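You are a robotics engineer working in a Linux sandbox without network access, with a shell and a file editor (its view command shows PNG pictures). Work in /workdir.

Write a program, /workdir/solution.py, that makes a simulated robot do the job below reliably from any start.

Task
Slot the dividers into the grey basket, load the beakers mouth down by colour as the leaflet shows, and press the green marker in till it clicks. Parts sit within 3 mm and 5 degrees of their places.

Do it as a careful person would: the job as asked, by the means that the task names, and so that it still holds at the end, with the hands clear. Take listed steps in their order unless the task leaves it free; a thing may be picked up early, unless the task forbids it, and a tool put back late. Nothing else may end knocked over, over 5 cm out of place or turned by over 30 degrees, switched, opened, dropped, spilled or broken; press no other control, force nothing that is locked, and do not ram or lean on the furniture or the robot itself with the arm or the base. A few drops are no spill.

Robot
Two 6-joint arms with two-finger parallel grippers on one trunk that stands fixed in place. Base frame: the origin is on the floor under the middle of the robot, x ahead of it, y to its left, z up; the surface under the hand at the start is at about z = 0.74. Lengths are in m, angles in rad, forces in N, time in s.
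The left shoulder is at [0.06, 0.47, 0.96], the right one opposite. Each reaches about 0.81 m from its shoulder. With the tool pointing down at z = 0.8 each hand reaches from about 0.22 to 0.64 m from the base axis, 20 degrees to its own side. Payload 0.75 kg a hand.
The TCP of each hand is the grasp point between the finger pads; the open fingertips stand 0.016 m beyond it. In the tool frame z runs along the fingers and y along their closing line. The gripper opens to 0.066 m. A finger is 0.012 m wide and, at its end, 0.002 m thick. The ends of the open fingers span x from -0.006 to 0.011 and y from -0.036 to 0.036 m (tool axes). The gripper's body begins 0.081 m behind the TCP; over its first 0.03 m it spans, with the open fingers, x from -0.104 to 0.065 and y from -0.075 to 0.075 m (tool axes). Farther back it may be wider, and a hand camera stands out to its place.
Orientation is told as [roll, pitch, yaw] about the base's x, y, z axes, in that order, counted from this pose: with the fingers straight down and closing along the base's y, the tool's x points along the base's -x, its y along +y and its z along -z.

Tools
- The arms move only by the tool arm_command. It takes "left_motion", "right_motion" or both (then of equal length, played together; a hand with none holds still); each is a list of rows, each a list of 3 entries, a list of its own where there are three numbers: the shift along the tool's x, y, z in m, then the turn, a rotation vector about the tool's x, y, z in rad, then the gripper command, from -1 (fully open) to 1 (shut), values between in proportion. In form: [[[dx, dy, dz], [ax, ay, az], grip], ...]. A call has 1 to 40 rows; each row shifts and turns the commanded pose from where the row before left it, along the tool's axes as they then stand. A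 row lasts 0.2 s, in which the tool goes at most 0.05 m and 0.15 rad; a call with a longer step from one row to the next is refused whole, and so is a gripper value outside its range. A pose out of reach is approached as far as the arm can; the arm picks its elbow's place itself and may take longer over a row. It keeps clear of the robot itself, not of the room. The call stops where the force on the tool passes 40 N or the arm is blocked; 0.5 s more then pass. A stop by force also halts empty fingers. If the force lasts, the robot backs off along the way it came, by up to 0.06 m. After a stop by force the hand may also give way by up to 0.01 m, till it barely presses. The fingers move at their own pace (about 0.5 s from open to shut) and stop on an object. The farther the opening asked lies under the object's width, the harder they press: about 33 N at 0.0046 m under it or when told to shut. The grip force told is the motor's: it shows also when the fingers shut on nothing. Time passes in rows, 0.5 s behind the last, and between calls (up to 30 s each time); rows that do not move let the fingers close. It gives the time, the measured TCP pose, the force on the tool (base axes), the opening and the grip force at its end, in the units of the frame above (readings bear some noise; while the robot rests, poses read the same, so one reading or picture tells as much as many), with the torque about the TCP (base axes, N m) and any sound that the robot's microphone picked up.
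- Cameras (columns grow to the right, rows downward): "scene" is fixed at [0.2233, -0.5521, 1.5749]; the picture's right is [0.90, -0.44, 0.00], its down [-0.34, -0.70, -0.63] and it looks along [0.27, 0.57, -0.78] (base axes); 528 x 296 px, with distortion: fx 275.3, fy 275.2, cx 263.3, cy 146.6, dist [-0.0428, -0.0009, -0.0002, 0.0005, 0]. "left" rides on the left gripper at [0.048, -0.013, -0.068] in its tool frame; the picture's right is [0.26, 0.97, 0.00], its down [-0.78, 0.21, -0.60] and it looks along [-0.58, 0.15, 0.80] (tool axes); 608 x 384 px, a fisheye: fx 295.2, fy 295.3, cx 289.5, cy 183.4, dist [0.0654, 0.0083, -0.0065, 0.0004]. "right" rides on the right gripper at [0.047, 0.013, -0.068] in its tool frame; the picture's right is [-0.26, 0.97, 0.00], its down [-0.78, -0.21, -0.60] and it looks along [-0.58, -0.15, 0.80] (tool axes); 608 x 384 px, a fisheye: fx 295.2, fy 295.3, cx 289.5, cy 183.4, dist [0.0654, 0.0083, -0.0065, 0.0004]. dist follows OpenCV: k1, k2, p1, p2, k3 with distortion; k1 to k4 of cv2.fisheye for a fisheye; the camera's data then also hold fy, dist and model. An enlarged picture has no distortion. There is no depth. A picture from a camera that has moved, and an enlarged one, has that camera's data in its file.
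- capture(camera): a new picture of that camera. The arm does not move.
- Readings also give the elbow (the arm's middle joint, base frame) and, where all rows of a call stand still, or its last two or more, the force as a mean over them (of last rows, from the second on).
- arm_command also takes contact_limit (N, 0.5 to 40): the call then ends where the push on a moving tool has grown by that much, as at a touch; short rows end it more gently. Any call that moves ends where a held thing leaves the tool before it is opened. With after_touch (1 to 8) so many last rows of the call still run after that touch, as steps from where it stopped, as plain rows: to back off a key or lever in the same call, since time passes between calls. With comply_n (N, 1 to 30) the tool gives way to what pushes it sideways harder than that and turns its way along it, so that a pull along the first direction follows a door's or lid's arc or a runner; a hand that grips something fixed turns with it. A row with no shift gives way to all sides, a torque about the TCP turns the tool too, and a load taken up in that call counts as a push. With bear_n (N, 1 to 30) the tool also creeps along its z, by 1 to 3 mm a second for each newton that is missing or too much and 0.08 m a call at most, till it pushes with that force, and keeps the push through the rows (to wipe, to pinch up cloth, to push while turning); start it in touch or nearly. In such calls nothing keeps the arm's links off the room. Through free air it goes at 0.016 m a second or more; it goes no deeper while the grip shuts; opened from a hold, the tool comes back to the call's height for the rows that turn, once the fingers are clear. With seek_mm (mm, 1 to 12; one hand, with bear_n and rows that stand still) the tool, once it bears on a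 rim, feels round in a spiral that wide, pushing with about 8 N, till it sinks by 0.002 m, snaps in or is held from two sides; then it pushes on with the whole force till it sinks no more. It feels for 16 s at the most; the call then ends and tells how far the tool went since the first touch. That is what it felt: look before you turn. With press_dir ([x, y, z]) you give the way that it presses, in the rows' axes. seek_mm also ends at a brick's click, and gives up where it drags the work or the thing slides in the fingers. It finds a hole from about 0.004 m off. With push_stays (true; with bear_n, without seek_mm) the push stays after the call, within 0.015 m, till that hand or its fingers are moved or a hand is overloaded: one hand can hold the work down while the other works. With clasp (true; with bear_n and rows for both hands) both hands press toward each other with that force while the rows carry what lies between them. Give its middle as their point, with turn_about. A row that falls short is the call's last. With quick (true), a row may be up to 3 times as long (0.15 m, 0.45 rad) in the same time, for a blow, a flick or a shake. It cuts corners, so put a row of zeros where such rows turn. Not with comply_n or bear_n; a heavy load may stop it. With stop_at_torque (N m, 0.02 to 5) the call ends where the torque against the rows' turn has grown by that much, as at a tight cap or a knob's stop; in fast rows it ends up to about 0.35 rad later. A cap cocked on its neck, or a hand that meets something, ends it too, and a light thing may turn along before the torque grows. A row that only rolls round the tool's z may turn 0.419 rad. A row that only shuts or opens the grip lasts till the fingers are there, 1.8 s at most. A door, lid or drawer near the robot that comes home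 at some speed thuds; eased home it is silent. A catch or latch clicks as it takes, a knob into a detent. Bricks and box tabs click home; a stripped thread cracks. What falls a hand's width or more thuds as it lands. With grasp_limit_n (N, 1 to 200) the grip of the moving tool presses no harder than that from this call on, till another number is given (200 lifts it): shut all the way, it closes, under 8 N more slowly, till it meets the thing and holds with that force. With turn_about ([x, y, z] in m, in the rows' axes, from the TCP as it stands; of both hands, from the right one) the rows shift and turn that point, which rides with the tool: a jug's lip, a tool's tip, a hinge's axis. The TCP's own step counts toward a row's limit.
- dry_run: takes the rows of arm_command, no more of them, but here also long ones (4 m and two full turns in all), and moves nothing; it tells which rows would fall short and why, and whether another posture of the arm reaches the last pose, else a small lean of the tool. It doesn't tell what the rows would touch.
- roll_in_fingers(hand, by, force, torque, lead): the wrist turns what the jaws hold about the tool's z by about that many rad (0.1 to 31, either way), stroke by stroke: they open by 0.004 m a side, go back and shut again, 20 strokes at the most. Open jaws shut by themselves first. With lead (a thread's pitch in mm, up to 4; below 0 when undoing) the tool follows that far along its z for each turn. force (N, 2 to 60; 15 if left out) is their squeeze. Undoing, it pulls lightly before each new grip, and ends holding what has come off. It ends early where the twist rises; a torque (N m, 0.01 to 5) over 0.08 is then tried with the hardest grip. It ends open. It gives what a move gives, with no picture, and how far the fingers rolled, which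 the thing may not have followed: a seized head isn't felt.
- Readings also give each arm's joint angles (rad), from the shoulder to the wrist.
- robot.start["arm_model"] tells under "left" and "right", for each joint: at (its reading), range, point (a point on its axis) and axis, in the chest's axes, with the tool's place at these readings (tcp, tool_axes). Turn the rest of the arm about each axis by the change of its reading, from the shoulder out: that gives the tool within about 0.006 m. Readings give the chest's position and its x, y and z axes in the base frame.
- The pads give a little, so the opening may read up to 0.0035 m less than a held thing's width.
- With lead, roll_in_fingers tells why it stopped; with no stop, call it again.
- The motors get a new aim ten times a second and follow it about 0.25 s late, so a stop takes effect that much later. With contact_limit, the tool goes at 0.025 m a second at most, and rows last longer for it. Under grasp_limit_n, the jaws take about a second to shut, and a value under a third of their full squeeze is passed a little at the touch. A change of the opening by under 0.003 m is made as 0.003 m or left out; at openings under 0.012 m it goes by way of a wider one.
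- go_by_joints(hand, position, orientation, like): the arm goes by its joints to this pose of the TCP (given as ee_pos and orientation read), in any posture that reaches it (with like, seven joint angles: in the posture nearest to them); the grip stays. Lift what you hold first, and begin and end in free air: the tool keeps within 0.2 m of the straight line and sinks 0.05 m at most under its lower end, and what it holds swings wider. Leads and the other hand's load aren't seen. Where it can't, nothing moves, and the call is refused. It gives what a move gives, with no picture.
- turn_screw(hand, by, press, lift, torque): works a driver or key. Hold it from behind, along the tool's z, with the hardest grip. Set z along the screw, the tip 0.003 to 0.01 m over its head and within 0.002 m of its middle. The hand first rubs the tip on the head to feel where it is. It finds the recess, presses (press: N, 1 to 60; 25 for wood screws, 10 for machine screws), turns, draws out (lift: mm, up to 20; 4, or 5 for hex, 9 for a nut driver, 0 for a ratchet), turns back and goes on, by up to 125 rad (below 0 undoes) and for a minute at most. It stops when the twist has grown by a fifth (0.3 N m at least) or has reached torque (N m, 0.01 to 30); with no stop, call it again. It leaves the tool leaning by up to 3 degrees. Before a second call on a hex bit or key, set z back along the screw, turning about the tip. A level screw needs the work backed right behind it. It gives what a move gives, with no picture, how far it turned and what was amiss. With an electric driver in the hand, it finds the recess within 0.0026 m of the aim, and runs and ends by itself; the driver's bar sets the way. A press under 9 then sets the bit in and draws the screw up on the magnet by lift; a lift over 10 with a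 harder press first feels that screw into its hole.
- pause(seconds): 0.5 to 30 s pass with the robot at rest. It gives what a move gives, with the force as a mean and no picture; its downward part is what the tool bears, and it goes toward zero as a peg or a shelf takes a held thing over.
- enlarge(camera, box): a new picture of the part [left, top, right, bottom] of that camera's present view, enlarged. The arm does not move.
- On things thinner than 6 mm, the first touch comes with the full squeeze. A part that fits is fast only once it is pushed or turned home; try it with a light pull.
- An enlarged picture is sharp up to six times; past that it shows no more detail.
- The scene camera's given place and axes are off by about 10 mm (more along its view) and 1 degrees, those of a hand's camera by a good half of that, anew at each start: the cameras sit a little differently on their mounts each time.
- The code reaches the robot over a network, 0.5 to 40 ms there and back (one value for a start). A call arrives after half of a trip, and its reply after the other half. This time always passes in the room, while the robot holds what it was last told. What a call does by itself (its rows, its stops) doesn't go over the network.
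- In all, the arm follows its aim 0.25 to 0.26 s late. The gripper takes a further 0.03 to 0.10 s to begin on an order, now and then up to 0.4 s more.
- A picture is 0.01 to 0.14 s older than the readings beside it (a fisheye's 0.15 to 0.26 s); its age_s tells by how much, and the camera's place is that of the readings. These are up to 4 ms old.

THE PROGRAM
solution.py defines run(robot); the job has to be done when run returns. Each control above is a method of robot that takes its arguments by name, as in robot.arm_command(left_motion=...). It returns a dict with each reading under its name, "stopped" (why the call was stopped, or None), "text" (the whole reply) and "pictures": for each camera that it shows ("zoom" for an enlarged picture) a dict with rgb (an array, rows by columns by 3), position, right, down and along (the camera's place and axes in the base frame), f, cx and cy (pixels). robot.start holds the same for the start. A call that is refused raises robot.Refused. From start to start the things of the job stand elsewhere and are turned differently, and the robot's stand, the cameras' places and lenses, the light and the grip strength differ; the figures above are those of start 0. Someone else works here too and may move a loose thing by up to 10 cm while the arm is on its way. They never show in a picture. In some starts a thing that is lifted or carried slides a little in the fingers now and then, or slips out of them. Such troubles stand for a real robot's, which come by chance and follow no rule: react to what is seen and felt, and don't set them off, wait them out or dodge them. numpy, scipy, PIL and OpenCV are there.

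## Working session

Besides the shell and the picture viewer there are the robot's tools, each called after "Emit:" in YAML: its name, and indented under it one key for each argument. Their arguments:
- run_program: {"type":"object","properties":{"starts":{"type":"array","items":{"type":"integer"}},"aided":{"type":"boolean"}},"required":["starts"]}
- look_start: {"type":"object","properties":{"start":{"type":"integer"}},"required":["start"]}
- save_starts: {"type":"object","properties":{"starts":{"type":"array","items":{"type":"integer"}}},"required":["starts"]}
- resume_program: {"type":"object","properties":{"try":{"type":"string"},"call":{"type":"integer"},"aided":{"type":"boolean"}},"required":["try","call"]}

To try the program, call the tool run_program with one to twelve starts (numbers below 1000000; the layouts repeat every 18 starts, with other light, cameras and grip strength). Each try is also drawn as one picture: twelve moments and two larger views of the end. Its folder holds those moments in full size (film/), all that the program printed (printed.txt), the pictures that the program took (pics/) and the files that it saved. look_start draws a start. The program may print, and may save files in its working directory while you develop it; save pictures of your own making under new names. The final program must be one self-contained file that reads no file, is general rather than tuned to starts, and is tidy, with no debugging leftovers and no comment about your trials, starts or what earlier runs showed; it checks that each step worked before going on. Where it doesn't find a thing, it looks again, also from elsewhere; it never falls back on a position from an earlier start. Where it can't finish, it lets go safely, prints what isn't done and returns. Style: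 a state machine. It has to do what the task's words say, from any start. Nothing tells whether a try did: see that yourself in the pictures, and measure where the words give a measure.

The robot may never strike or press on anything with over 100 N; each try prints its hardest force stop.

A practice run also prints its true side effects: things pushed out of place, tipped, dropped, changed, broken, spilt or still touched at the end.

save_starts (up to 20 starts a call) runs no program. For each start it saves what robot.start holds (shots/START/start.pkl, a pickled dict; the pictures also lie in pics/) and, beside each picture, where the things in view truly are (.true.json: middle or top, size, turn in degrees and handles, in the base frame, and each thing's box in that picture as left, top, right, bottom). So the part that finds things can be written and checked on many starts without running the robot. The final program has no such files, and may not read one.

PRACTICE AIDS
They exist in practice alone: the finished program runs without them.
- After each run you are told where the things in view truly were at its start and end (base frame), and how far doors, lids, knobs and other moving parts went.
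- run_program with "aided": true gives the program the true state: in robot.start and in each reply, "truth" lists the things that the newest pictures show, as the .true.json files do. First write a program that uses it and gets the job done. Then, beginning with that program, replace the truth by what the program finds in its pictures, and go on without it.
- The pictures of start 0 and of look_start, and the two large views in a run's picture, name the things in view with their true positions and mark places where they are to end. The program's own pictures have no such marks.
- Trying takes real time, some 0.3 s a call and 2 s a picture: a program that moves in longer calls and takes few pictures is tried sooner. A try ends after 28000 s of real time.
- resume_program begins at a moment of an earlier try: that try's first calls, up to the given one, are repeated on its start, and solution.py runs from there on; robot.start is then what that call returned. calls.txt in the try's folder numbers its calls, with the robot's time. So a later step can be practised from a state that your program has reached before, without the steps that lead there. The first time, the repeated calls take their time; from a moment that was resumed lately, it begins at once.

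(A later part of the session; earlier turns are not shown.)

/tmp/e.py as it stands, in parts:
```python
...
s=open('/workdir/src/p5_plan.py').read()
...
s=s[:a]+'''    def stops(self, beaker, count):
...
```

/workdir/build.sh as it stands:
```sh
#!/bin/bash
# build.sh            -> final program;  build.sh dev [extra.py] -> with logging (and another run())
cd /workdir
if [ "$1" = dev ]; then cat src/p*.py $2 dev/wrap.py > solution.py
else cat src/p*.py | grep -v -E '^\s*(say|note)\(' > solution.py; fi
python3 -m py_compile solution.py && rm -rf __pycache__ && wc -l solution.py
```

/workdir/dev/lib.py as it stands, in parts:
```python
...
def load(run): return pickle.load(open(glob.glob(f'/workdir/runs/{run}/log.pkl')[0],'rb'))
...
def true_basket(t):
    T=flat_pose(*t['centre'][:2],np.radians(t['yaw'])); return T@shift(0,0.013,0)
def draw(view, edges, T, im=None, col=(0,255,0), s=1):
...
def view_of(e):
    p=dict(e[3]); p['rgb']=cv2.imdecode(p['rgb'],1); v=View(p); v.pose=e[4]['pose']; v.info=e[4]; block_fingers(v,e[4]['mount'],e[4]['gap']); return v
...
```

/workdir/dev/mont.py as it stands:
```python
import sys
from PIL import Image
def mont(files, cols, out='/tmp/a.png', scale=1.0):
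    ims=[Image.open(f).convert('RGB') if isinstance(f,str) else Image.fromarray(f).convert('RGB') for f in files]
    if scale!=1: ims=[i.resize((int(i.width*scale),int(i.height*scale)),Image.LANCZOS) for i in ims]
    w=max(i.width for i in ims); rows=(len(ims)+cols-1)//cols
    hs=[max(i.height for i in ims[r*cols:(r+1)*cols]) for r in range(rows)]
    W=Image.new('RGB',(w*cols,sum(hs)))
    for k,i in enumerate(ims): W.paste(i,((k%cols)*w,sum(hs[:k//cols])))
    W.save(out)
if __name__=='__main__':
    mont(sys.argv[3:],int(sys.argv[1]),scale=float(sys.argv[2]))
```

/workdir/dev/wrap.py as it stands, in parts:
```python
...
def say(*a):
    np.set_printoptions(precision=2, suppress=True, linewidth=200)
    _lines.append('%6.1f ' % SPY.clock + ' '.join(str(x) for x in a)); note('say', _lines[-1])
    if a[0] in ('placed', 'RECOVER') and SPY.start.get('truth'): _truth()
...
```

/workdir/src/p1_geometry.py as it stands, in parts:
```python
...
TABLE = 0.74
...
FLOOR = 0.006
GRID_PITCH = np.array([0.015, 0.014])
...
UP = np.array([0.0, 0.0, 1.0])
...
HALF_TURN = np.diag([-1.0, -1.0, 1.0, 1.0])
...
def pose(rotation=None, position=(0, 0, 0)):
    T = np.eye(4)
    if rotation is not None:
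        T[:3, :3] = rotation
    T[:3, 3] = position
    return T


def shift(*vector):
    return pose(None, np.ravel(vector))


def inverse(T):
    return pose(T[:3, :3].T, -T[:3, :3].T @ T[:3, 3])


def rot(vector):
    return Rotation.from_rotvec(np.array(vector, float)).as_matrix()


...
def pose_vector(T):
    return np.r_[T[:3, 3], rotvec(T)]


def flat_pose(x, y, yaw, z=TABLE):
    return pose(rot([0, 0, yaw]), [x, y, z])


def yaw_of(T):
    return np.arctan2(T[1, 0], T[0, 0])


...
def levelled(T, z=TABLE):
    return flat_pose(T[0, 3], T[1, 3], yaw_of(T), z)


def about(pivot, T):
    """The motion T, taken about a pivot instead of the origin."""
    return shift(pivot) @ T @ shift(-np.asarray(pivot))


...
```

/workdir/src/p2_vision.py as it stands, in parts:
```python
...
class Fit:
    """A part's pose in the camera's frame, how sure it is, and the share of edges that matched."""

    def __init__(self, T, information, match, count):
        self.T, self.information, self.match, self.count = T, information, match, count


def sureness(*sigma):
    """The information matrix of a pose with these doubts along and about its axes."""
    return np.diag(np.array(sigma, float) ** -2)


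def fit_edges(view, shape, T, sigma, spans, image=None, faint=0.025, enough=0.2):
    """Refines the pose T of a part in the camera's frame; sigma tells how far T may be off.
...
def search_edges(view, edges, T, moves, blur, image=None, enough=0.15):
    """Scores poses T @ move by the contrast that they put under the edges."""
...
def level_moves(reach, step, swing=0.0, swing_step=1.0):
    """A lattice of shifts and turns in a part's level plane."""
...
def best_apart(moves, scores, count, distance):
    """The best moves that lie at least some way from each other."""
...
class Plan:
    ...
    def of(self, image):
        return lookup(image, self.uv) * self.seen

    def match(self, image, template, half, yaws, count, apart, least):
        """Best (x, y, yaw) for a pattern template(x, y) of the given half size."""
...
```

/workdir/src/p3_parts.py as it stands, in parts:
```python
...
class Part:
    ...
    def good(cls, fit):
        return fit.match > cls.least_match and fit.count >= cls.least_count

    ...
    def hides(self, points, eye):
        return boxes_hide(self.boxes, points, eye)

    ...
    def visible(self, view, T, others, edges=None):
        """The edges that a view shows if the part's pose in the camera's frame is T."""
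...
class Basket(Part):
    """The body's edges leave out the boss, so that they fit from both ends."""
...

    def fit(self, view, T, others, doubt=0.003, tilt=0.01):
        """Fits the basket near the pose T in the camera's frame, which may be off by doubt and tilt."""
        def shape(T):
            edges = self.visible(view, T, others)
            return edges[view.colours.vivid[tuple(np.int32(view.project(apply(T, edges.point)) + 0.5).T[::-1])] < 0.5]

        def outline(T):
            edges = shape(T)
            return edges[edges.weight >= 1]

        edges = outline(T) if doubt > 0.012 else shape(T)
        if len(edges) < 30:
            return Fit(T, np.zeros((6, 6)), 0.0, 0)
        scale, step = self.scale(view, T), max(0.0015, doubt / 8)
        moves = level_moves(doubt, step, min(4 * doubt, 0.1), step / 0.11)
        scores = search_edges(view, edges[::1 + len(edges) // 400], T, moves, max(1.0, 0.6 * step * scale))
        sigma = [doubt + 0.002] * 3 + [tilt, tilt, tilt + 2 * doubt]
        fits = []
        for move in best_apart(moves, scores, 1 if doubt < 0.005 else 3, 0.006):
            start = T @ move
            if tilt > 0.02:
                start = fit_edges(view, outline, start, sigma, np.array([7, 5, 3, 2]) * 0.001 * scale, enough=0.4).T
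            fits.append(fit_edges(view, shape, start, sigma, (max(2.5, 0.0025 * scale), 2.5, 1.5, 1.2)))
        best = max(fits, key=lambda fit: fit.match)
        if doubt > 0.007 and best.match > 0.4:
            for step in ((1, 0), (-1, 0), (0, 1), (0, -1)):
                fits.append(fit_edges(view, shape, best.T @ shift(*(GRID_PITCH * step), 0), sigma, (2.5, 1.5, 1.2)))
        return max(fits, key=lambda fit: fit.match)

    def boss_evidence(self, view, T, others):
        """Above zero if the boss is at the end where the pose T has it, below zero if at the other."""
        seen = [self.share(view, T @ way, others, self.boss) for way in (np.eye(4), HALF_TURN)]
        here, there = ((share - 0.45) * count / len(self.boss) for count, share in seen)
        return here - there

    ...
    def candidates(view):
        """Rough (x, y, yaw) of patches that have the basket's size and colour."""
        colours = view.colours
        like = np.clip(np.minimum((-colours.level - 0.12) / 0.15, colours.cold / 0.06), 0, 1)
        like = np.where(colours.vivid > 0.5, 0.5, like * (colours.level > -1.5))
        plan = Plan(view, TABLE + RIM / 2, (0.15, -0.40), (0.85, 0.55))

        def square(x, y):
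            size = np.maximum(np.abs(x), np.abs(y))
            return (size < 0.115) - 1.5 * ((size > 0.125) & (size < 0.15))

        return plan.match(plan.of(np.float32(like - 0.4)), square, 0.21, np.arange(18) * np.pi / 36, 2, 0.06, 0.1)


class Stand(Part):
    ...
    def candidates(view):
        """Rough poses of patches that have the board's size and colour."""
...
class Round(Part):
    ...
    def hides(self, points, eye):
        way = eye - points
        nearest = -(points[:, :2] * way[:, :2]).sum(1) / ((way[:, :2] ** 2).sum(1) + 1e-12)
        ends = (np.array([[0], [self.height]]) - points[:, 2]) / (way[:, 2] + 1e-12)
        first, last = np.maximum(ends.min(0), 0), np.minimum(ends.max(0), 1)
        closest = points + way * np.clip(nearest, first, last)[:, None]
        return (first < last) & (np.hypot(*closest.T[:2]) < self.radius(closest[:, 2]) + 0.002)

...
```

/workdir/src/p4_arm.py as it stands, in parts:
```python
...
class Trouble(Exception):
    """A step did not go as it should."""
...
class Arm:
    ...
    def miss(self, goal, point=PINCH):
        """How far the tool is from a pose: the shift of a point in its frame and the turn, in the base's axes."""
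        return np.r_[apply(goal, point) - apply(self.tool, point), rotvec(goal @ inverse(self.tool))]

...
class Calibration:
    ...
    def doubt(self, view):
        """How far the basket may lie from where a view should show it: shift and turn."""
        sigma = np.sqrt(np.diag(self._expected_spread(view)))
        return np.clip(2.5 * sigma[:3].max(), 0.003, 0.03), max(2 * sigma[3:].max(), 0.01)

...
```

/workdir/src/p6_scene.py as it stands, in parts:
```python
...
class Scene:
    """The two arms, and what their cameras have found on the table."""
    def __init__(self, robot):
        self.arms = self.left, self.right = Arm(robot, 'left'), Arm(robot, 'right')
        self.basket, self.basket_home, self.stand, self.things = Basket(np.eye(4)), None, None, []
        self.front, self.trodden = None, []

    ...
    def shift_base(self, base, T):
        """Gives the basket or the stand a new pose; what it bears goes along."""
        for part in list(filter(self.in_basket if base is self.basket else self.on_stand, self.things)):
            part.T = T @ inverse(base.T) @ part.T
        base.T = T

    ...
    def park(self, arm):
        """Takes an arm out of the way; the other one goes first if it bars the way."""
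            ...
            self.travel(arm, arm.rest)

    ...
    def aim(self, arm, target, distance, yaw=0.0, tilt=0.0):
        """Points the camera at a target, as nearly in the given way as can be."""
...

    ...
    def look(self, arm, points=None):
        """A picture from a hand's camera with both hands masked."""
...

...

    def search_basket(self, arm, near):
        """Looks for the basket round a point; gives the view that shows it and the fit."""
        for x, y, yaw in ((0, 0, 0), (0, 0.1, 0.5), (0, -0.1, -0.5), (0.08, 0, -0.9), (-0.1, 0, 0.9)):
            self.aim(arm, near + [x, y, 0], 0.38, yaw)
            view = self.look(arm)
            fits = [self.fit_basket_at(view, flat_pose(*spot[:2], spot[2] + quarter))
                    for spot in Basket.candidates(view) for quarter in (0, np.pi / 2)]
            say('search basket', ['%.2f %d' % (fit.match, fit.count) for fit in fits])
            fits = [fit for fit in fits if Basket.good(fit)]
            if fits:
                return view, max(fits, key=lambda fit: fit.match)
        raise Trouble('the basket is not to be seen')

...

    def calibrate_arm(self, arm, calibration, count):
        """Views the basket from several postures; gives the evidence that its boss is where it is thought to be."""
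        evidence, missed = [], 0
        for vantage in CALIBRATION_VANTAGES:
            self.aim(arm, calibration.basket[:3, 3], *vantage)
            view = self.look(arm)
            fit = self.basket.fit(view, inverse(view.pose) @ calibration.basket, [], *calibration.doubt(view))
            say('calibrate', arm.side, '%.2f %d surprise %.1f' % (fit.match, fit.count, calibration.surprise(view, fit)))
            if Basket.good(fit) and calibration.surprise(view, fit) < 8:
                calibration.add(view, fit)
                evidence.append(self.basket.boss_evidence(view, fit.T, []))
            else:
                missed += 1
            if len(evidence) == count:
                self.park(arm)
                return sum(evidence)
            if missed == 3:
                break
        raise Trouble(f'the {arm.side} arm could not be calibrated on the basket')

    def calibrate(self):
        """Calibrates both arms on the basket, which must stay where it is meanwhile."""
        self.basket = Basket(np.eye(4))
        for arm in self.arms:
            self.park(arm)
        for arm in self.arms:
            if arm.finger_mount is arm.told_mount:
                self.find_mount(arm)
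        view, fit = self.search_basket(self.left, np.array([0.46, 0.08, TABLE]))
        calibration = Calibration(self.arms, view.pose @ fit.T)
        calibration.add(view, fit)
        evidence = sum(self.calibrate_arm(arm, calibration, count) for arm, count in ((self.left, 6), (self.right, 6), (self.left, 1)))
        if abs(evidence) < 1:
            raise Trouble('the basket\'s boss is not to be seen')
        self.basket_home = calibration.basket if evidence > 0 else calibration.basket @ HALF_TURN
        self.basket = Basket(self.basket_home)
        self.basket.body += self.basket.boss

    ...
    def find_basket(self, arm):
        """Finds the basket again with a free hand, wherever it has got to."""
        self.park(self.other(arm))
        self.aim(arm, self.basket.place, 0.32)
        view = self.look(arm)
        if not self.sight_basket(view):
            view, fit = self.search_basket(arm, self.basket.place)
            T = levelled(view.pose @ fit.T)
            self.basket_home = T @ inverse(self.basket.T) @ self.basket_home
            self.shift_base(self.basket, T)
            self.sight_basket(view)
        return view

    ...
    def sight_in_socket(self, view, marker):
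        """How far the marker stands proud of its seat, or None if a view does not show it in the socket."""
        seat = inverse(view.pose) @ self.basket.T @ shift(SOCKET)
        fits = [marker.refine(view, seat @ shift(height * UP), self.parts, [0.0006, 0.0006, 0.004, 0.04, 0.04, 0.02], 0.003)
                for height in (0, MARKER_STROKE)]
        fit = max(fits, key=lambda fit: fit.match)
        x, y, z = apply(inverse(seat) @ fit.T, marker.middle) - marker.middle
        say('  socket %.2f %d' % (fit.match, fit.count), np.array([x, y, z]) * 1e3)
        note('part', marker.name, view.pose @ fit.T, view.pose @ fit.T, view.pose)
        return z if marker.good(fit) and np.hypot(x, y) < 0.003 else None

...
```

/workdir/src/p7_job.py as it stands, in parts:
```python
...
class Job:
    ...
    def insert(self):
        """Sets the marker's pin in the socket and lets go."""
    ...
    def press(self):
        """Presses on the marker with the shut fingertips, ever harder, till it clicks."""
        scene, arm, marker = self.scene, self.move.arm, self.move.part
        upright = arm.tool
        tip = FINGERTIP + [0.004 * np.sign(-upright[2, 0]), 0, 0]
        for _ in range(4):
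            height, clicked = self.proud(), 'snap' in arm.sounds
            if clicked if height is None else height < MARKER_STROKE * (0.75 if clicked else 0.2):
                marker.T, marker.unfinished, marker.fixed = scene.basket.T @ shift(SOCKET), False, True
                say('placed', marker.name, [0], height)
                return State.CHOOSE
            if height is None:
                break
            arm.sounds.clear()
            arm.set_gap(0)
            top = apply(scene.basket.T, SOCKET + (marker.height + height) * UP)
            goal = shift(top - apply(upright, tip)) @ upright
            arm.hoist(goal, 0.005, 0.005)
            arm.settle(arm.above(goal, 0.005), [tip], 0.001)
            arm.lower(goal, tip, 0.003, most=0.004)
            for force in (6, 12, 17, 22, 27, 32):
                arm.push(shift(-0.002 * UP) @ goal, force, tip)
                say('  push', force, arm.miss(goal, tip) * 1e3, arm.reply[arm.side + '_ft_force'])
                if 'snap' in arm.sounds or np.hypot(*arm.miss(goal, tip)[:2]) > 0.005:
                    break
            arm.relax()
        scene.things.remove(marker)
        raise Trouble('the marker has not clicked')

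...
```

Emit:
run_program:
  starts: [3,2,6,11]
  aided: true

```text
start 3: the program ran to its end; ended at 275 s after 185 calls; force stops 1, the hardest at 40 N; side effects: none; picture: runs/019_start3/film.png
truly, at the start (base frame, m): grey beaker basket middle [0.482, 0.007, 0.766], turned 54.0 degrees; long black divider middle [0.454, 0.299, 0.768], turned -72.0 degrees; short white divider middle [0.503, 0.315, 0.768], turned 108.0 degrees; long black divider middle [0.553, 0.331, 0.768], turned -72.0 degrees; short white divider middle [0.602, 0.347, 0.768], turned 108.0 degrees; blue beaker middle [0.394, -0.22, 0.784], turned 100.0 degrees; blue beaker middle [0.499, -0.283, 0.784], turned 103.0 degrees; blue beaker middle [0.566, -0.375, 0.784], turned 103.0 degrees; yellow beaker middle [0.367, -0.303, 0.784], turned 89.0 degrees; yellow beaker middle [0.483, -0.415, 0.784], turned 86.0 degrees; yellow beaker middle [0.605, -0.206, 0.784], turned 94.0 degrees; red beaker middle [0.341, -0.426, 0.784], turned 78.0 degrees; red beaker middle [0.481, -0.205, 0.784], turned 90.0 degrees; red beaker middle [0.593, -0.291, 0.784], turned 95.0 degrees; green marker middle [0.295, 0.247, 0.756], turned -102.0 degrees; marker block middle [0.295, 0.247, 0.747], turned -102.0 degrees
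truly, at the end (base frame, m): grey beaker basket middle [0.411, 0.079, 0.766], turned 66.0 degrees; long black divider middle [0.454, 0.299, 0.768], turned -72.0 degrees; short white divider middle [0.503, 0.315, 0.768], turned 108.0 degrees; long black divider middle [0.553, 0.331, 0.768], turned -72.0 degrees; short white divider middle [0.602, 0.347, 0.768], turned 108.0 degrees; blue beaker middle [0.394, -0.22, 0.784], turned 100.0 degrees; blue beaker middle [0.499, -0.283, 0.784], turned 103.0 degrees; blue beaker middle [0.566, -0.375, 0.784], turned 103.0 degrees; yellow beaker middle [0.367, -0.303, 0.784], turned 89.0 degrees; yellow beaker middle [0.483, -0.415, 0.784], turned 86.0 degrees; yellow beaker middle [0.605, -0.206, 0.784], turned 94.0 degrees; red beaker middle [0.341, -0.426, 0.784], turned 78.0 degrees; red beaker middle [0.481, -0.205, 0.784], turned 90.0 degrees; red beaker middle [0.593, -0.291, 0.784], turned 95.0 degrees; green marker middle [0.512, 0.035, 0.795], turned 175.0 degrees; black filter handle middle [0.35, 0.65, 0.765], turned -90.0 degrees

start 2: the program ran to its end; ended at 475 s after 335 calls; force stops 0; side effects: none; picture: runs/019_start2/film.png
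truly, at the start (base frame, m): grey beaker basket middle [0.463, 0.072, 0.766], turned -12.0 degrees; long black divider middle [0.468, 0.375, 0.768], turned -98.0 degrees; short white divider middle [0.519, 0.368, 0.768], turned 82.0 degrees; long black divider middle [0.571, 0.361, 0.768], turned -98.0 degrees; short white divider middle [0.622, 0.354, 0.768], turned 82.0 degrees; blue beaker middle [0.324, -0.151, 0.784], turned 68.0 degrees; blue beaker middle [0.463, -0.245, 0.784], turned 58.0 degrees; blue beaker middle [0.668, -0.354, 0.784], turned 114.0 degrees; yellow beaker middle [0.343, -0.236, 0.784], turned 84.0 degrees; yellow beaker middle [0.484, -0.375, 0.784], turned 100.0 degrees; yellow beaker middle [0.578, -0.131, 0.784], turned 84.0 degrees; red beaker middle [0.346, -0.371, 0.784], turned 122.0 degrees; red beaker middle [0.444, -0.152, 0.784], turned 89.0 degrees; red beaker middle [0.562, -0.271, 0.784], turned 112.0 degrees; green marker middle [0.365, 0.322, 0.756], turned -79.0 degrees; marker block middle [0.365, 0.322, 0.747], turned -79.0 degrees
truly, at the end (base frame, m): grey beaker basket middle [0.462, 0.072, 0.766], turned -12.0 degrees; long black divider middle [0.468, 0.375, 0.768], turned -98.0 degrees; short white divider middle [0.519, 0.368, 0.768], turned 82.0 degrees; long black divider middle [0.571, 0.361, 0.768], turned -98.0 degrees; short white divider middle [0.622, 0.354, 0.768], turned 82.0 degrees; blue beaker middle [0.324, -0.151, 0.784], turned 68.0 degrees; blue beaker middle [0.463, -0.245, 0.784], turned 58.0 degrees; blue beaker middle [0.668, -0.354, 0.784], turned 114.0 degrees; yellow beaker middle [0.343, -0.236, 0.784], turned 84.0 degrees; yellow beaker middle [0.484, -0.375, 0.784], turned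 100.0 degrees; yellow beaker middle [0.578, -0.131, 0.784], turned 84.0 degrees; red beaker middle [0.346, -0.371, 0.784], turned 122.0 degrees; red beaker middle [0.444, -0.152, 0.784], turned 89.0 degrees; red beaker middle [0.562, -0.271, 0.784], turned 112.0 degrees; green marker middle [0.439, -0.035, 0.795], turned -46.0 degrees; marker block middle [0.365, 0.322, 0.747], turned -79.0 degrees
calibrate: the right arm could not be calibrated on the basket
calibrate: the right arm could not be calibrated on the basket
calibrate: the right arm could not be calibrated on the basket

start 6: the program ran to its end; ended at 257 s after 173 calls; force stops 0; side effects: none; picture: runs/019_start6/film.png
truly, at the start (base frame, m): grey beaker basket middle [0.513, 0.161, 0.766], turned -156.0 degrees; long black divider middle [0.417, 0.459, 0.768], turned -83.0 degrees; short white divider middle [0.469, 0.465, 0.768], turned 97.0 degrees; long black divider middle [0.52, 0.472, 0.768], turned -83.0 degrees; short white divider middle [0.572, 0.478, 0.768], turned 97.0 degrees; blue beaker middle [0.308, -0.052, 0.784], turned 74.0 degrees; blue beaker middle [0.499, -0.154, 0.784], turned 83.0 degrees; blue beaker middle [0.563, -0.278, 0.784], turned 107.0 degrees; yellow beaker middle [0.369, -0.16, 0.784], turned 77.0 degrees; yellow beaker middle [0.466, -0.258, 0.784], turned 104.0 degrees; yellow beaker middle [0.563, -0.062, 0.784], turned 67.0 degrees; red beaker middle [0.382, -0.264, 0.784], turned 80.0 degrees; red beaker middle [0.474, -0.048, 0.784], turned 86.0 degrees; red beaker middle [0.605, -0.175, 0.784], turned 102.0 degrees; green marker middle [0.298, 0.299, 0.756], turned -85.0 degrees; marker block middle [0.298, 0.299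, 0.747], turned -85.0 degrees
truly, at the end (base frame, m): grey beaker basket middle [0.513, 0.162, 0.766], turned -156.0 degrees; long black divider middle [0.417, 0.459, 0.768], turned -83.0 degrees; short white divider middle [0.469, 0.465, 0.768], turned 97.0 degrees; long black divider middle [0.52, 0.472, 0.768], turned -83.0 degrees; short white divider middle [0.572, 0.478, 0.768], turned 97.0 degrees; blue beaker middle [0.308, -0.052, 0.784], turned 74.0 degrees; blue beaker middle [0.499, -0.154, 0.784], turned 83.0 degrees; blue beaker middle [0.563, -0.278, 0.784], turned 107.0 degrees; yellow beaker middle [0.369, -0.16, 0.784], turned 77.0 degrees; yellow beaker middle [0.466, -0.258, 0.784], turned 104.0 degrees; yellow beaker middle [0.563, -0.062, 0.784], turned 67.0 degrees; red beaker middle [0.382, -0.264, 0.784], turned 80.0 degrees; red beaker middle [0.474, -0.048, 0.784], turned 86.0 degrees; red beaker middle [0.605, -0.175, 0.784], turned 102.0 degrees; green marker middle [0.468, 0.263, 0.795], turned -84.0 degrees; divider stand middle [0.495, 0.468, 0.75], turned -83.0 degrees

start 11: the program ran to its end; ended at 283 s after 193 calls; force stops 0; side effects: none; picture: runs/019_start11/film.png
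truly, at the start (base frame, m): grey beaker basket middle [0.508, -0.013, 0.766], turned -100.0 degrees; long black divider middle [0.443, 0.275, 0.768], turned -75.0 degrees; short white divider middle [0.493, 0.288, 0.768], turned 105.0 degrees; long black divider middle [0.544, 0.301, 0.768], turned -75.0 degrees; short white divider middle [0.594, 0.314, 0.768], turned 105.0 degrees; blue beaker middle [0.32, -0.224, 0.784], turned 70.0 degrees; blue beaker middle [0.458, -0.33, 0.784], turned 92.0 degrees; blue beaker middle [0.68, -0.45, 0.784], turned 111.0 degrees; yellow beaker middle [0.316, -0.342, 0.784], turned 120.0 degrees; yellow beaker middle [0.469, -0.433, 0.784], turned 97.0 degrees; yellow beaker middle [0.611, -0.244, 0.784], turned 64.0 degrees; red beaker middle [0.33, -0.431, 0.784], turned 87.0 degrees; red beaker middle [0.485, -0.218, 0.784], turned 89.0 degrees; red beaker middle [0.621, -0.347, 0.784], turned 87.0 degrees; green marker middle [0.323, 0.199, 0.756], turned -61.0 degrees; marker block middle [0.323, 0.199, 0.747], turned -61.0 degrees
truly, at the end (base frame, m): grey beaker basket middle [0.508, -0.013, 0.766], turned -100.0 degrees; long black divider middle [0.443, 0.275, 0.768], turned -75.0 degrees; short white divider middle [0.493, 0.288, 0.768], turned 105.0 degrees; long black divider middle [0.544, 0.301, 0.768], turned -75.0 degrees; short white divider middle [0.594, 0.314, 0.768], turned 105.0 degrees; blue beaker middle [0.32, -0.224, 0.784], turned 70.0 degrees; blue beaker middle [0.458, -0.33, 0.784], turned 92.0 degrees; blue beaker middle [0.68, -0.45, 0.784], turned 111.0 degrees; yellow beaker middle [0.316, -0.342, 0.784], turned 120.0 degrees; yellow beaker middle [0.469, -0.433, 0.784], turned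 97.0 degrees; yellow beaker middle [0.611, -0.244, 0.784], turned 64.0 degrees; red beaker middle [0.33, -0.431, 0.784], turned 87.0 degrees; red beaker middle [0.485, -0.218, 0.784], turned 89.0 degrees; red beaker middle [0.621, -0.347, 0.784], turned 87.0 degrees; green marker middle [0.4, 0.006, 0.794], turned -70.0 degrees; black filter handle middle [0.35, 0.6, 0.765], turned -90.0 degrees
calibrate: the left arm could not be calibrated on the basket
```

```bash
cd /workdir; python3 dev/sum.py 019; for s in 3 2 6 11; do echo == $s; grep -E " (in|push|socket|placed|INSERT|PRESS) ?|stopped|heard" runs/019_start$s/say.txt | grep -v "socket 0.00" | sed -E 's/ +/ /g' | cut -c1-170; done; grep -E "calibrate|TROUBLE|search|mount" runs/019_start2/say.txt | sed -E 's/ +/ /g' | head -60;  grep -E "calibrate|TROUBLE|search|mount" runs/019_start11/say.txt | sed -E 's/ +/ /g' | head -14
```

```text
019_start11  <44 left arm could not be calibrated o> SC@177 IN@202 ML0=0.0 IN@272 FI@272 282.6 TRUTH 322.5 315.5 374.8/180 299.8/180 502.5/180 432.2/180 363.7/180 312.3/180 246.0/180 186.2/180 446.0/180 383.3/180 325.8/180 0.6 282.6 wall 150

019_start2  <84 right arm could not be calibrated > <153 right arm could not be calibrated > <222 right arm could not be calibrated > SC@336 IN@376 ML14x2=0.0 IN@464 FI@464 475.1 TRUTH 261.5 330.6 302.2/180 325.6/180 584.8/180 541.2/180 505.0/180 297.3/180 243.7/180 204.2/180 355.0/180 308.3/180 274.4/180 0.8/3 475.1 wall 232

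019_start3  SC@128 IN@159 BL0 ML14=0.0 IN@263 FI@263 274.6 TRUTH 297.6 288.0 295.6/180 368.5/180 494.1/180 539.7/180 591.3/180 324.2/180 355.9/180 399.4/180 321.3/180 370.4/180 427.1/180 1.0 274.6 wall 143

019_start6  SC@128 IN@183 ML0=0.0 IN@246 FI@246 256.5 TRUTH 354.1 290.3 354.2/180 313.2/180 398.2/180 364.6/180 344.3/180 243.9/180 216.9/180 214.1/180 422.2/180 405.8/180 402.9/180 0.8 256.5 wall 141

== 3
 132.7 socket 0.39 24 [-0.16 -0.1 -7.11]
 143.7 socket 0.15 11 [-0.06 0.31 -3.66]
 206.0 INSERT
 235.2 in [-1.7 1.26 -5.81 7.67 4.82 -2.82]
 237.2 PRESS
 241.1 socket 0.99 123 [-0.06 -0.15 5.03]
 251.7 push 6 [ 1.3 0.64 0.09 -0.41 -2.64 -0.62] [2.5, -3.0, 13.5]
 253.2 push 12 [ 1.38 -1.68 1.99 -8.33 -4.09 0.38] [-0.4, 0.8, 14.5]
 254.7 push 17 [ 2.23 -2.45 2.2 -10.99 -8.77 0.75] [0.2, 0.4, 17.5]
 256.2 push 22 [ 2.87 -3.12 2.7 -14.85 -11.94 0.65] [2.2, -1.8, 22.3]
 257.8 push 27 [ 2.82 -3.4 2.99 -14.51 -9.17 0.32] [9.2, -8.0, 30.0]
 259.0 [left_ heard: snap | stopped in row 4 (left hand): the force on the tool passed its limit at 40 N (the readings are from after the stop); the commanded pose is now
 259.0 push 32 [ 2.9 -4.24 3.38 -17.3 -8.93 0.87] [5.9, -4.7, 5.7]
 263.8 socket 1.00 108 [-0.02 0.03 -0.06]
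 263.8 placed green marker [0] -6.453603997872565e-05
== 2
 346.2 socket 0.07 9 [-0.08 -0.08 3.99]
 350.0 socket 0.11 9 [0.11 0. 5.86]
 376.8 socket 0.40 27 [-0.12 0.08 -4.94]
 398.8 INSERT
 431.0 in [ -1.14 2.67 -10.09 4.03 7.34 1.12]
 444.0 in [ 0.01 0.6 -5.77 0.3 0.48 0.51]
 446.0 PRESS
 449.9 socket 1.00 124 [ 0.33 -0.11 5.68]
 459.9 [left_ heard: snap]
 459.9 push 6 [ 2.28 -1.69 5.13 -9.2 -11.65 2.26] [2.3, -5.1, 11.4]
 464.4 socket 1.00 99 [-0.18 0.14 -0.21]
 464.4 placed green marker [0] -0.00020972485985906123
== 6
 151.3 socket 0.53 33 [ 0.05 0.1 -7.06]
 162.1 socket 0.15 15 [-0.02 -0.6 -0.05]
 179.3 socket 0.08 10 [ 0.06 -0.13 -0.99]
 183.4 socket 0.15 18 [0.1 0.31 4.75]
 198.3 INSERT
 227.0 in [-2.52 0.73 -5.49 5.58 9.87 2.56]
 229.1 PRESS
 232.8 socket 0.96 119 [ 0.41 -0.65 4.68]
 240.0 push 6 [-1.62 0.75 0.14 8.02 5.64 -3. ] [5.4, -2.9, 12.4]
 241.6 [left_ heard: snap]
 241.6 push 12 [ 1.7 -0.73 4.01 2.47 -2.56 1.86] [5.0, -3.3, 11.1]
 246.6 socket 0.93 95 [ 0.09 -0.13 0.07]
 246.6 placed green marker [0] 6.616616247385586e-05
== 11
 223.8 INSERT
 250.5 in [-1.14 2.11 -4.94 9.78 6.95 0.23]
 252.6 PRESS
 256.5 socket 1.00 124 [-0.08 0.33 4.15]
 265.7 push 6 [-0.57 -0.58 0.06 2.78 4.74 -1.32] [-1.7, 2.9, 7.2]
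 267.2 [left_ heard: snap]
 267.2 push 12 [ 0.96 -2.16 4.28 -1.78 -1.04 -0.84] [0.8, -0.6, 12.5]
 272.3 socket 1.00 83 [ 0.03 0.24 -0.55]
 272.3 placed green marker [0] -0.0005466910576941179
 14.0 mount left [0.94 0.96]
 21.6 mount right [0.96 0.89]
 27.8 search basket ['0.45 376', '0.83 1059', '0.35 340', '0.38 471']
 31.6 calibrate left 0.87 1059 surprise 0.8
 36.4 calibrate left 0.85 949 surprise 1.3
 42.6 calibrate left 0.92 962 surprise 2.1
 51.4 calibrate left 0.81 885 surprise 1.5
 59.3 calibrate left 0.91 968 surprise 0.9
 65.3 calibrate left 0.85 903 surprise 1.2
 76.5 calibrate right 0.50 501 surprise 7.7
 81.8 calibrate right 0.48 337 surprise 5.5
 84.4 calibrate right 0.48 355 surprise 6.2
 84.4 TROUBLE the right arm could not be calibrated on the basket
 97.5 search basket ['0.46 394', '0.85 1063', '0.31 301', '0.59 746']
 101.0 calibrate left 0.87 1054 surprise 1.1
 105.9 calibrate left 0.85 962 surprise 1.4
 112.1 calibrate left 0.93 978 surprise 2.0
 120.7 calibrate left 0.81 885 surprise 1.4
 128.8 calibrate left 0.90 955 surprise 2.1
 134.9 calibrate left 0.89 922 surprise 1.8
 146.1 calibrate right 0.51 505 surprise 7.6
 151.4 calibrate right 0.48 356 surprise 5.5
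 153.9 calibrate right 0.49 322 surprise 5.8
 153.9 TROUBLE the right arm could not be calibrated on the basket
 167.1 search basket ['0.44 381', '0.87 1077', '0.36 330', '0.58 737']
 170.6 calibrate left 0.88 1066 surprise 0.8
 175.5 calibrate left 0.86 962 surprise 1.3
 181.7 calibrate left 0.91 962 surprise 2.5
 189.7 calibrate left 0.80 911 surprise 0.5
 197.0 calibrate left 0.91 968 surprise 1.8
 203.0 calibrate left 0.87 910 surprise 0.9
 214.2 calibrate right 0.44 379 surprise 5.2
 219.6 calibrate right 0.48 360 surprise 5.9
 222.2 calibrate right 0.47 314 surprise 5.9
 222.2 TROUBLE the right arm could not be calibrated on the basket
 235.3 search basket ['0.41 374', '0.86 1074', '0.37 338', '0.58 746']
 238.9 calibrate left 0.87 1058 surprise 1.2
 243.8 calibrate left 0.86 965 surprise 1.2
 250.0 calibrate left 0.91 957 surprise 2.9
 257.8 calibrate left 0.80 914 surprise 0.8
 265.4 calibrate left 0.92 967 surprise 1.1
 271.3 calibrate left 0.86 908 surprise 0.9
 282.5 calibrate right 0.87 941 surprise 3.6
 287.5 calibrate right 0.89 953 surprise 1.5
 290.0 calibrate right 0.90 938 surprise 2.2
 296.9 calibrate right 0.79 780 surprise 3.9
 303.3 calibrate right 0.86 917 surprise 3.4
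 309.3 calibrate right 0.90 828 surprise 1.7
 320.1 calibrate left 0.85 1044 surprise 0.3
 13.6 mount left [0.96 0.97]
 21.7 mount right [0.97 0.97]
 28.0 search basket ['0.53 414', '0.61 576', '0.33 291', '0.33 326']
 32.4 search basket ['0.68 365', '0.65 387', '0.23 165', '0.25 189']
 36.9 calibrate left 0.51 483 surprise 7.4
 41.7 calibrate left 0.49 489 surprise 7.0
 44.4 calibrate left 0.45 316 surprise 8.3
 44.4 TROUBLE the left arm could not be calibrated on the basket
 60.6 search basket ['0.62 536', '0.62 607', '0.35 332', '0.46 410']
 65.1 search basket ['0.60 372', '0.63 394', '0.23 174', '0.24 192']
 70.9 search basket ['0.34 343', '0.33 333', '0.29 311', '0.28 303']
 75.2 search basket ['0.48 437', '0.55 611', '0.47 475', '0.52 621']
 82.3 search basket ['0.83 688', '0.58 445', '0.27 246', '0.28 213']
 87.2 calibrate left 0.82 1082 surprise 1.9
```

```bash
cd /workdir/dev; cat > t_cal.py <<'EOF'
from lib import *
def truthB(log):
    for e in log:
        if e[0]=='view' and e[5]:
            for t in e[5]:
                if 'basket' in t['name']: return true_basket(t)
ims=[]
for run,ts in (('019_start2',(76.5,81.8,282.5)),('019_start11',(28,32.4,75.2))):
    log=load(run); B=truthB(log); V=[e for e in log if e[0]=='view']
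    for t in ts:
        e=min(V,key=lambda e:abs(e[4]['clock']-t)); v=view_of(e); b=Basket(B)
        T=inverse(v.pose)@B; im=draw(v,b.visible(v,T,[]),T,col=(255,0,0))
        best=None
        for dx,dy in itertools.product((-0.03,0,0.03),repeat=2):
            f=b.fit(v,T@shift(dx,dy,0),[],0.024,0.05)
            if best is None or f.match>best.match: best=f
        print(run,t,'%.2f'%best.match,best.count,pose_vector(inverse(T)@best.T)*1e3,[np.array(c) for c in Basket.candidates(v)],B[:2,3],yaw_of(B))
        ims.append(draw(v,b.visible(v,best.T,[]),best.T,im))
mont(ims,3,scale=0.8)
EOF
python3 t_cal.py
```

```text
019_start2 76.5 0.66 678 [  -3.52   10.3     6.84   61.31   37.61 -101.72] [array([0.49, 0.12, 1.13]), array([0.45, 0.07, 0.09])] [0.47 0.08] -0.20943951023931953
019_start2 81.8 0.48 321 [   6.45   10.34    5.03   -3.8    -8.6  -129.71] [array([0.49, 0.09, 1.22]), array([0.45, 0.18, 1.22])] [0.47 0.08] -0.20943951023931953
019_start2 282.5 0.55 492 [  2.93  10.58   3.89  73.42  91.56 -91.5 ] [array([0.5 , 0.12, 1.13]), array([0.45, 0.07, 0.  ])] [0.47 0.08] -0.20943951023931953
019_start11 28 0.87 879 [ 30.7   -6.5    9.77  -3.62 -76.15 -22.59] [array([ 0.53, -0.04,  1.48]), array([ 0.59, -0.07,  1.05])] [ 0.52 -0.02] -1.7453292519943295
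019_start11 32.4 0.68 364 [ 32.36   4.67  -2.37  34.61 -73.26 -12.78] [array([ 0.5 , -0.04,  1.4 ]), array([ 0.44, -0.06,  0.79])] [ 0.52 -0.02] -1.7453292519943295
019_start11 75.2 0.53 483 [ 14.51   4.22  -3.27  31.15 -20.93 -16.97] [array([ 0.53, -0.02,  1.48]), array([ 0.52, -0.08,  1.4 ])] [ 0.52 -0.02] -1.7453292519943295
```

View /tmp/a.png

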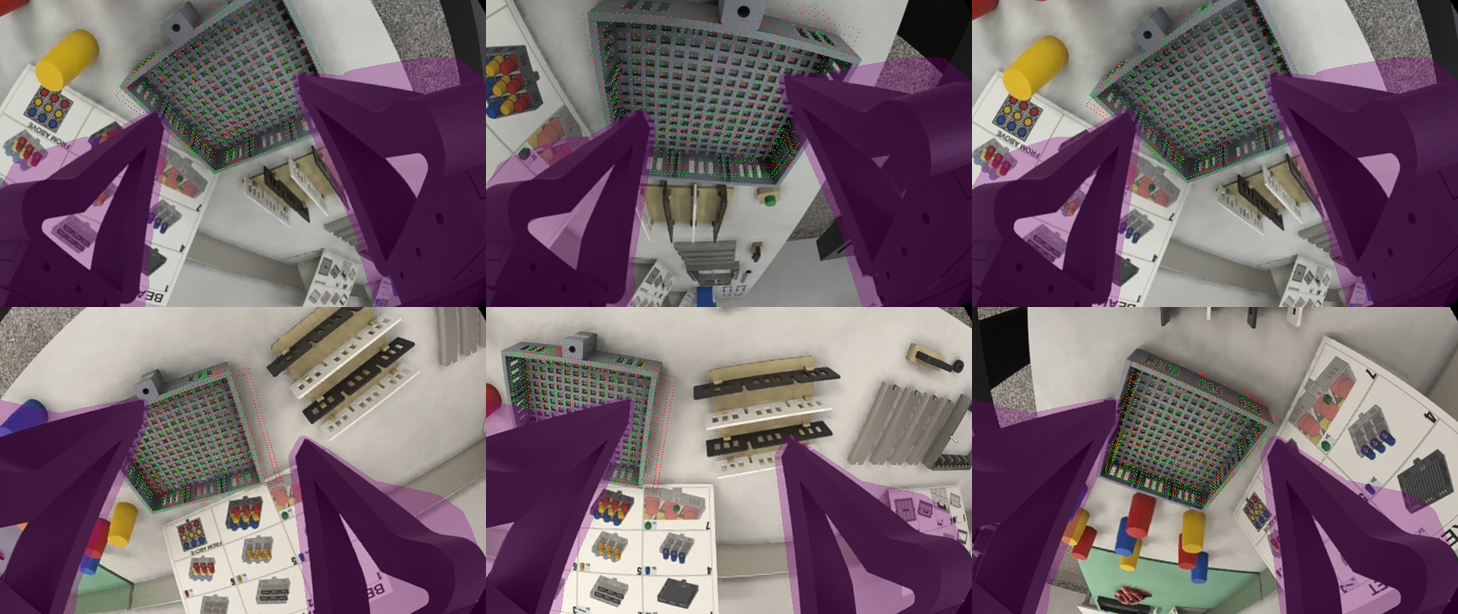

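```bash
cd /workdir/dev; cat > t_cal1.py <<'EOF'
from lib import *
from multiprocessing import Pool
def work(run):
    try: log=load(run)
    except Exception: return []
    B=next((true_basket(t) for e in log if e[0]=='view' and len(e)>5 and e[5] for t in e[5] if 'basket' in t['name']),None); out=[]
    if B is None: return []
    n=0
    for e in log:
        if e[0]=='view' and ('search_basket' in e[2] or 'calibrate_arm' in e[2]) and e[4]['clock']<140:
            n+=1
            if n not in (1,2,8,9): continue
            v=view_of(e); b=Basket(B); T=inverse(v.pose)@B; best=b.fit(v,T,[],0.024,0.05)
            if best.match>0.78: out.append((run,e[:5]+(None,),best.T,best.match))
    return out
if __name__=='__main__':
    runs=[r.split('/')[-1] for r in sorted(glob.glob('/workdir/runs/01[2-9]_*'))]
    D=sum(Pool(2).map(work,runs),[]); print(len(runs),len(D)); pickle.dump(D,open('/tmp/calviews.pkl','wb'))
    print(np.percentile([d[3] for d in D],[0,10,50]))
EOF
time python3 t_cal1.py
cat > t_cal2.py <<'EOF'
from lib import *
from multiprocessing import Pool
D=pickle.load(open('/tmp/calviews.pkl','rb'))
def work(k):
    run,e,T,m=D[k%len(D)]; rng=np.random.default_rng(k); v=view_of(e); B=levelled(v.pose@T); true=B@inverse(T)
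    w=rng.normal(size=3)*[0.055,0.055,0.07]; p=true[:3,3]+0.12*UP
    v.pose=shift(rng.normal(size=3)*[0.006,0.01,0.005])@about(p,pose(rot(w)))@true
    b=Basket(B); t0=time.time(); res=[]
    def ok(f): 
        d=min((pose_vector(inverse(T@h)@f.T) for h in (np.eye(4),HALF_TURN)),key=lambda d:abs(d[5])); return np.linalg.norm(d[:3])<0.004 and np.linalg.norm(d[3:])<0.02
    for name in sys.argv[1:]:
        t0=time.time()
        if name=='old': f=b.fit(v,inverse(v.pose)@B,[],0.03,0.09)
        if name=='oldc': f=max([b.fit(v,inverse(v.pose)@flat_pose(*s[:2],s[2]+q),[],0.024,0.05) for s in Basket.candidates(v) for q in (0,np.pi/2)]+[Fit(np.eye(4),0,0,0)],key=lambda f:f.match)
        if name=='hunt': f=b.hunt(v,[B],[])
        if name=='huntc': f=b.hunt(v,Basket.candidates(v),[])
        res+=[ok(f),f.match,time.time()-t0]
    return res
if __name__=='__main__':
    A=np.array(Pool(2).map(work,range(int(os.environ.get('N',60)))),float)
    for i,name in enumerate(sys.argv[1:]):
        ok,m,t=A[:,3*i:3*i+3].T; ok=ok>0
        print(name,'ok %.2f'%ok.mean(),'time %.1f max %.1f'%(t.mean(),t.max()),'right',np.sort(m[ok])[:4],'wrong',np.sort(m[~ok])[::-1][:8])
EOF
time python3 t_cal2.py old oldc
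```

```text
22 53
[0.8  0.83 0.87]
old ok 0.38 time 0.3 max 0.4 right [0.81 0.82 0.84 0.84] wrong [0.68 0.66 0.61 0.59 0.58 0.58 0.56 0.55]
oldc ok 0.43 time 1.3 max 1.6 right [0.81 0.82 0.83 0.84] wrong [0.64 0.62 0.62 0.62 0.61 0.6  0.6  0.59]
real	0m14.681s
user	0m24.860s
sys	0m1.093s

real	0m52.577s
user	1m37.235s
sys	0m2.320s
```

```bash
cd /workdir; cat > /tmp/e3.py <<'EOF'
import sys; sys.path.insert(0,'/workdir/dev'); from ed import sub
a=open('/workdir/src/p3_parts.py').read()
i,j=a.index('    def fit(self, view, T, others, doubt=0.003, tilt=0.01):'),a.index('    def boss_evidence(')
old=a[i:j]
new=old+'''    def hunt(self, view, poses, others):
        """Fits the empty basket from rough poses, in a view whose own pose is only roughly known."""
        fits = [self._fit_by_grid(view, inverse(view.pose) @ T) for T in poses]
        return max(fits, key=lambda fit: fit.match, default=Fit(np.eye(4), np.zeros((6, 6)), 0.0, 0))

    def _fit_by_grid(self, view, T):
        """Locks on to the floor's grid outwards from one spot, and then finds which of its holes is which."""
        on_floor = np.abs(self.body.point[:, 2] - FLOOR) < 0.001
        edges = self.visible(view, T, [], self.body[on_floor & ~self.hides(self.body.point, inverse(T)[:3, 3])])
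        if len(edges) < 100:
            return Fit(T, np.zeros((6, 6)), 0.0, 0)
        spot = edges.point.mean(0)
        radii = np.linalg.norm(edges.point - spot, axis=1)
        moves = np.array([about(spot, move) for move in level_moves(0.0075, 0.0015, 0.25, 0.05)])
        T = T @ moves[search_edges(view, edges[radii < 0.035], T, moves, 1.0).argmax()]
        for radius in (0.035, 0.05, 0.07, 0.1):
            T = fit_edges(view, lambda T: edges[radii < radius], T, [0.01] * 3 + [0.05] * 3, (2.5, 2)).T
        moves = np.array([shift(*(GRID_PITCH * step), 0) for step in itertools.product(range(-4, 5), repeat=2)])
        walls = self.visible(view, T, [])
        scores = search_edges(view, walls[walls.point[:, 2] > FLOOR + 0.001], T, moves, 1.5)
        fits = [fit_edges(view, lambda T: self.visible(view, T, []), T @ move, [0.005] * 3 + [0.03] * 3, (3, 2.5, 1.5, 1.2))
                for move in best_apart(moves, scores, 3, 0.001)]
        return max(fits, key=lambda fit: fit.match)

'''
open('/workdir/src/p3_parts.py','w').write(a[:i]+new+a[j:])
EOF
python3 /tmp/e3.py; cd dev; sed -i "s/b.hunt(v,Basket.candidates(v),\[\])/b.hunt(v,[flat_pose(*s[:2],s[2]+q) for s in Basket.candidates(v) for q in (0,np.pi\/2)],[])/" t_cal2.py; time python3 t_cal2.py hunt huntc
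```

```text
hunt ok 0.90 time 0.1 max 0.1 right [0.8  0.81 0.82 0.82] wrong [0.63 0.6  0.6  0.57 0.57 0.57]
huntc ok 0.95 time 0.6 max 0.6 right [0.8  0.81 0.82 0.82] wrong [0.47 0.38 0.31]
real	0m23.925s
user	0m43.888s
sys	0m0.814s
```

```bash
cd /workdir; cat > /tmp/e4.py <<'EOF'
import sys; sys.path.insert(0,'/workdir/dev'); from ed import sub
sub('p3','''    def hunt(self, view, poses, others):
        """Fits the empty basket from rough poses, in a view whose own pose is only roughly known."""
        fits = [self._fit_by_grid(view, inverse(view.pose) @ T) for T in poses]
        return max(fits, key=lambda fit: fit.match, default=Fit(np.eye(4), np.zeros((6, 6)), 0.0, 0))

    def _fit_by_grid(self, view, T):
        """Locks on to the floor's grid outwards from one spot, and then finds which of its holes is which."""
''','''    def fit_by_grid(self, view, T):
        """Fits the empty basket from a very rough pose: locks on to the floor's grid outwards from one spot, and
        then finds by the walls which of its holes is which.
        """
''')
sub('p3','''            return Fit(T, np.zeros((6, 6)), 0.0, 0)
''','''            return Fit(T)
''',0)
sub('p2','''            return Fit(T, np.zeros((6, 6)), 0.0, 0)
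''','''            return Fit(T)
''')
sub('p2','''    def __init__(self, T, information, match, count):''','''    def __init__(self, T, information=np.zeros((6, 6)), match=0.0, count=0):''')
sub('p2','''def sureness(*sigma):''','''def best_fit(fits):
    return max(fits, key=lambda fit: fit.match, default=Fit(np.eye(4)))


def sureness(*sigma):''')
sub('p3','''        best = max(fits, key=lambda fit: fit.match)
''','''        best = best_fit(fits)
''')
sub('p3','''        return max(fits, key=lambda fit: fit.match)
''','''        return best_fit(fits)
''',0)
sub('p6','''        fit = max(fits, key=lambda fit: fit.match)
''','''        fit = best_fit(fits)
''')
sub('p3','''        """Rough (x, y, yaw) of patches that have the basket's size and colour."""''','''        """Rough poses of patches that have the basket's size and colour."""''')
sub('p3','''        return plan.match(plan.of(np.float32(like - 0.4)), square, 0.21, np.arange(18) * np.pi / 36, 2, 0.06, 0.1)
''','''        spots = plan.match(plan.of(np.float32(like - 0.4)), square, 0.21, np.arange(18) * np.pi / 36, 2, 0.06, 0.1)
        return [flat_pose(x, y, yaw + quarter) for x, y, yaw in spots for quarter in (0, np.pi / 2)]
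''')
a=open('/workdir/src/p6_scene.py').read()
i,j=a.index('    def search_basket(self'),a.index('    def calibrate_arm(')
a=a[:i]+'''    def search_basket(self, arm):
        """Looks for the basket round its last pose; gives the view that shows it and the fit."""
        for x, y, yaw in ((0, 0, 0), (0, 0.1, 0.5), (0, -0.1, -0.5), (0.08, 0, -0.9), (-0.1, 0, 0.9)):
            self.aim(arm, self.basket.place + [x, y, 0], 0.38, yaw)
            view = self.look(arm)
            fit = self.hunt_basket(view)
            if Basket.good(fit):
                return view, fit
        raise Trouble('the basket is not to be seen')

    def hunt_basket(self, view):
        """Fits the basket, with what it holds, wherever a view shows it; it is taken to be less than half turned round."""
        before, fits = self.basket.T, []
        for T in [before] + Basket.candidates(view):
            self.shift_base(self.basket, T if (inverse(before) @ T)[0, 0] > 0 else T @ HALF_TURN)
            T, load = inverse(view.pose) @ self.basket.T, list(filter(self.in_basket, self.things))
            fits += [self.basket.fit(view, T, load, 0.024, 0.05), self.basket.fit_by_grid(view, T)]
        self.shift_base(self.basket, before)
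        say('hunt basket', ['%.2f %d' % (fit.match, fit.count) for fit in fits])
        return best_fit(fit for fit in fits if fit.count >= Basket.least_count)

'''+a[j:]
open('/workdir/src/p6_scene.py','w').write(a)
sub('p6','''            self.aim(arm, calibration.basket[:3, 3], *vantage)
            view = self.look(arm)
            fit = self.basket.fit(view, inverse(view.pose) @ calibration.basket, [], *calibration.doubt(view))
''','''            self.basket.T = calibration.basket
            self.aim(arm, self.basket.place, *vantage)
            view = self.look(arm)
            fit = self.basket.fit(view, inverse(view.pose) @ self.basket.T, [], *calibration.doubt(view))
            if fit.match < 0.78:
                fit = best_fit([fit, self.hunt_basket(view)])
''')
sub('p6','''        self.basket = Basket(np.eye(4))
        for arm in self.arms:
            self.park(arm)''','''        self.basket = Basket(flat_pose(0.46, 0.08, 0))
        for arm in self.arms:
            self.park(arm)''')
sub('p6','''self.search_basket(self.left, np.array([0.46, 0.08, TABLE]))''','''self.search_basket(self.left)''')
sub('p6','''self.search_basket(arm, self.basket.place)''','''self.search_basket(arm)''')
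sub('p7','''arm.miss(goal, tip)[:2]) > 0.005''','''arm.miss(goal, tip)[:2]) > 0.008''')
sub('p7','''(6, 12, 17, 22, 27, 32)''','''(6, 12, 17, 22, 27, 32, 36)''')
EOF
python3 /tmp/e4.py; cd dev; python3 - <<'EOF'
s=open('t_cal2.py').read()
s=s.replace("if name=='hunt': f=b.hunt(v,[B],[])","if name=='hunt':\n            sc=Scene.__new__(Scene); sc.basket=b; sc.things=[]; sc.arms=[]; f=sc.hunt_basket(v)")
open('t_cal2.py','w').write(s)
EOF
time N=100 python3 t_cal2.py hunt; cd ..; ./build.sh dev
```

```text
hunt ok 0.99 time 2.1 max 2.4 right [0.8  0.8  0.81 0.81] wrong [0.6]
2591 solution.py
real	1m51.674s
user	3m30.493s
sys	0m4.404s
```

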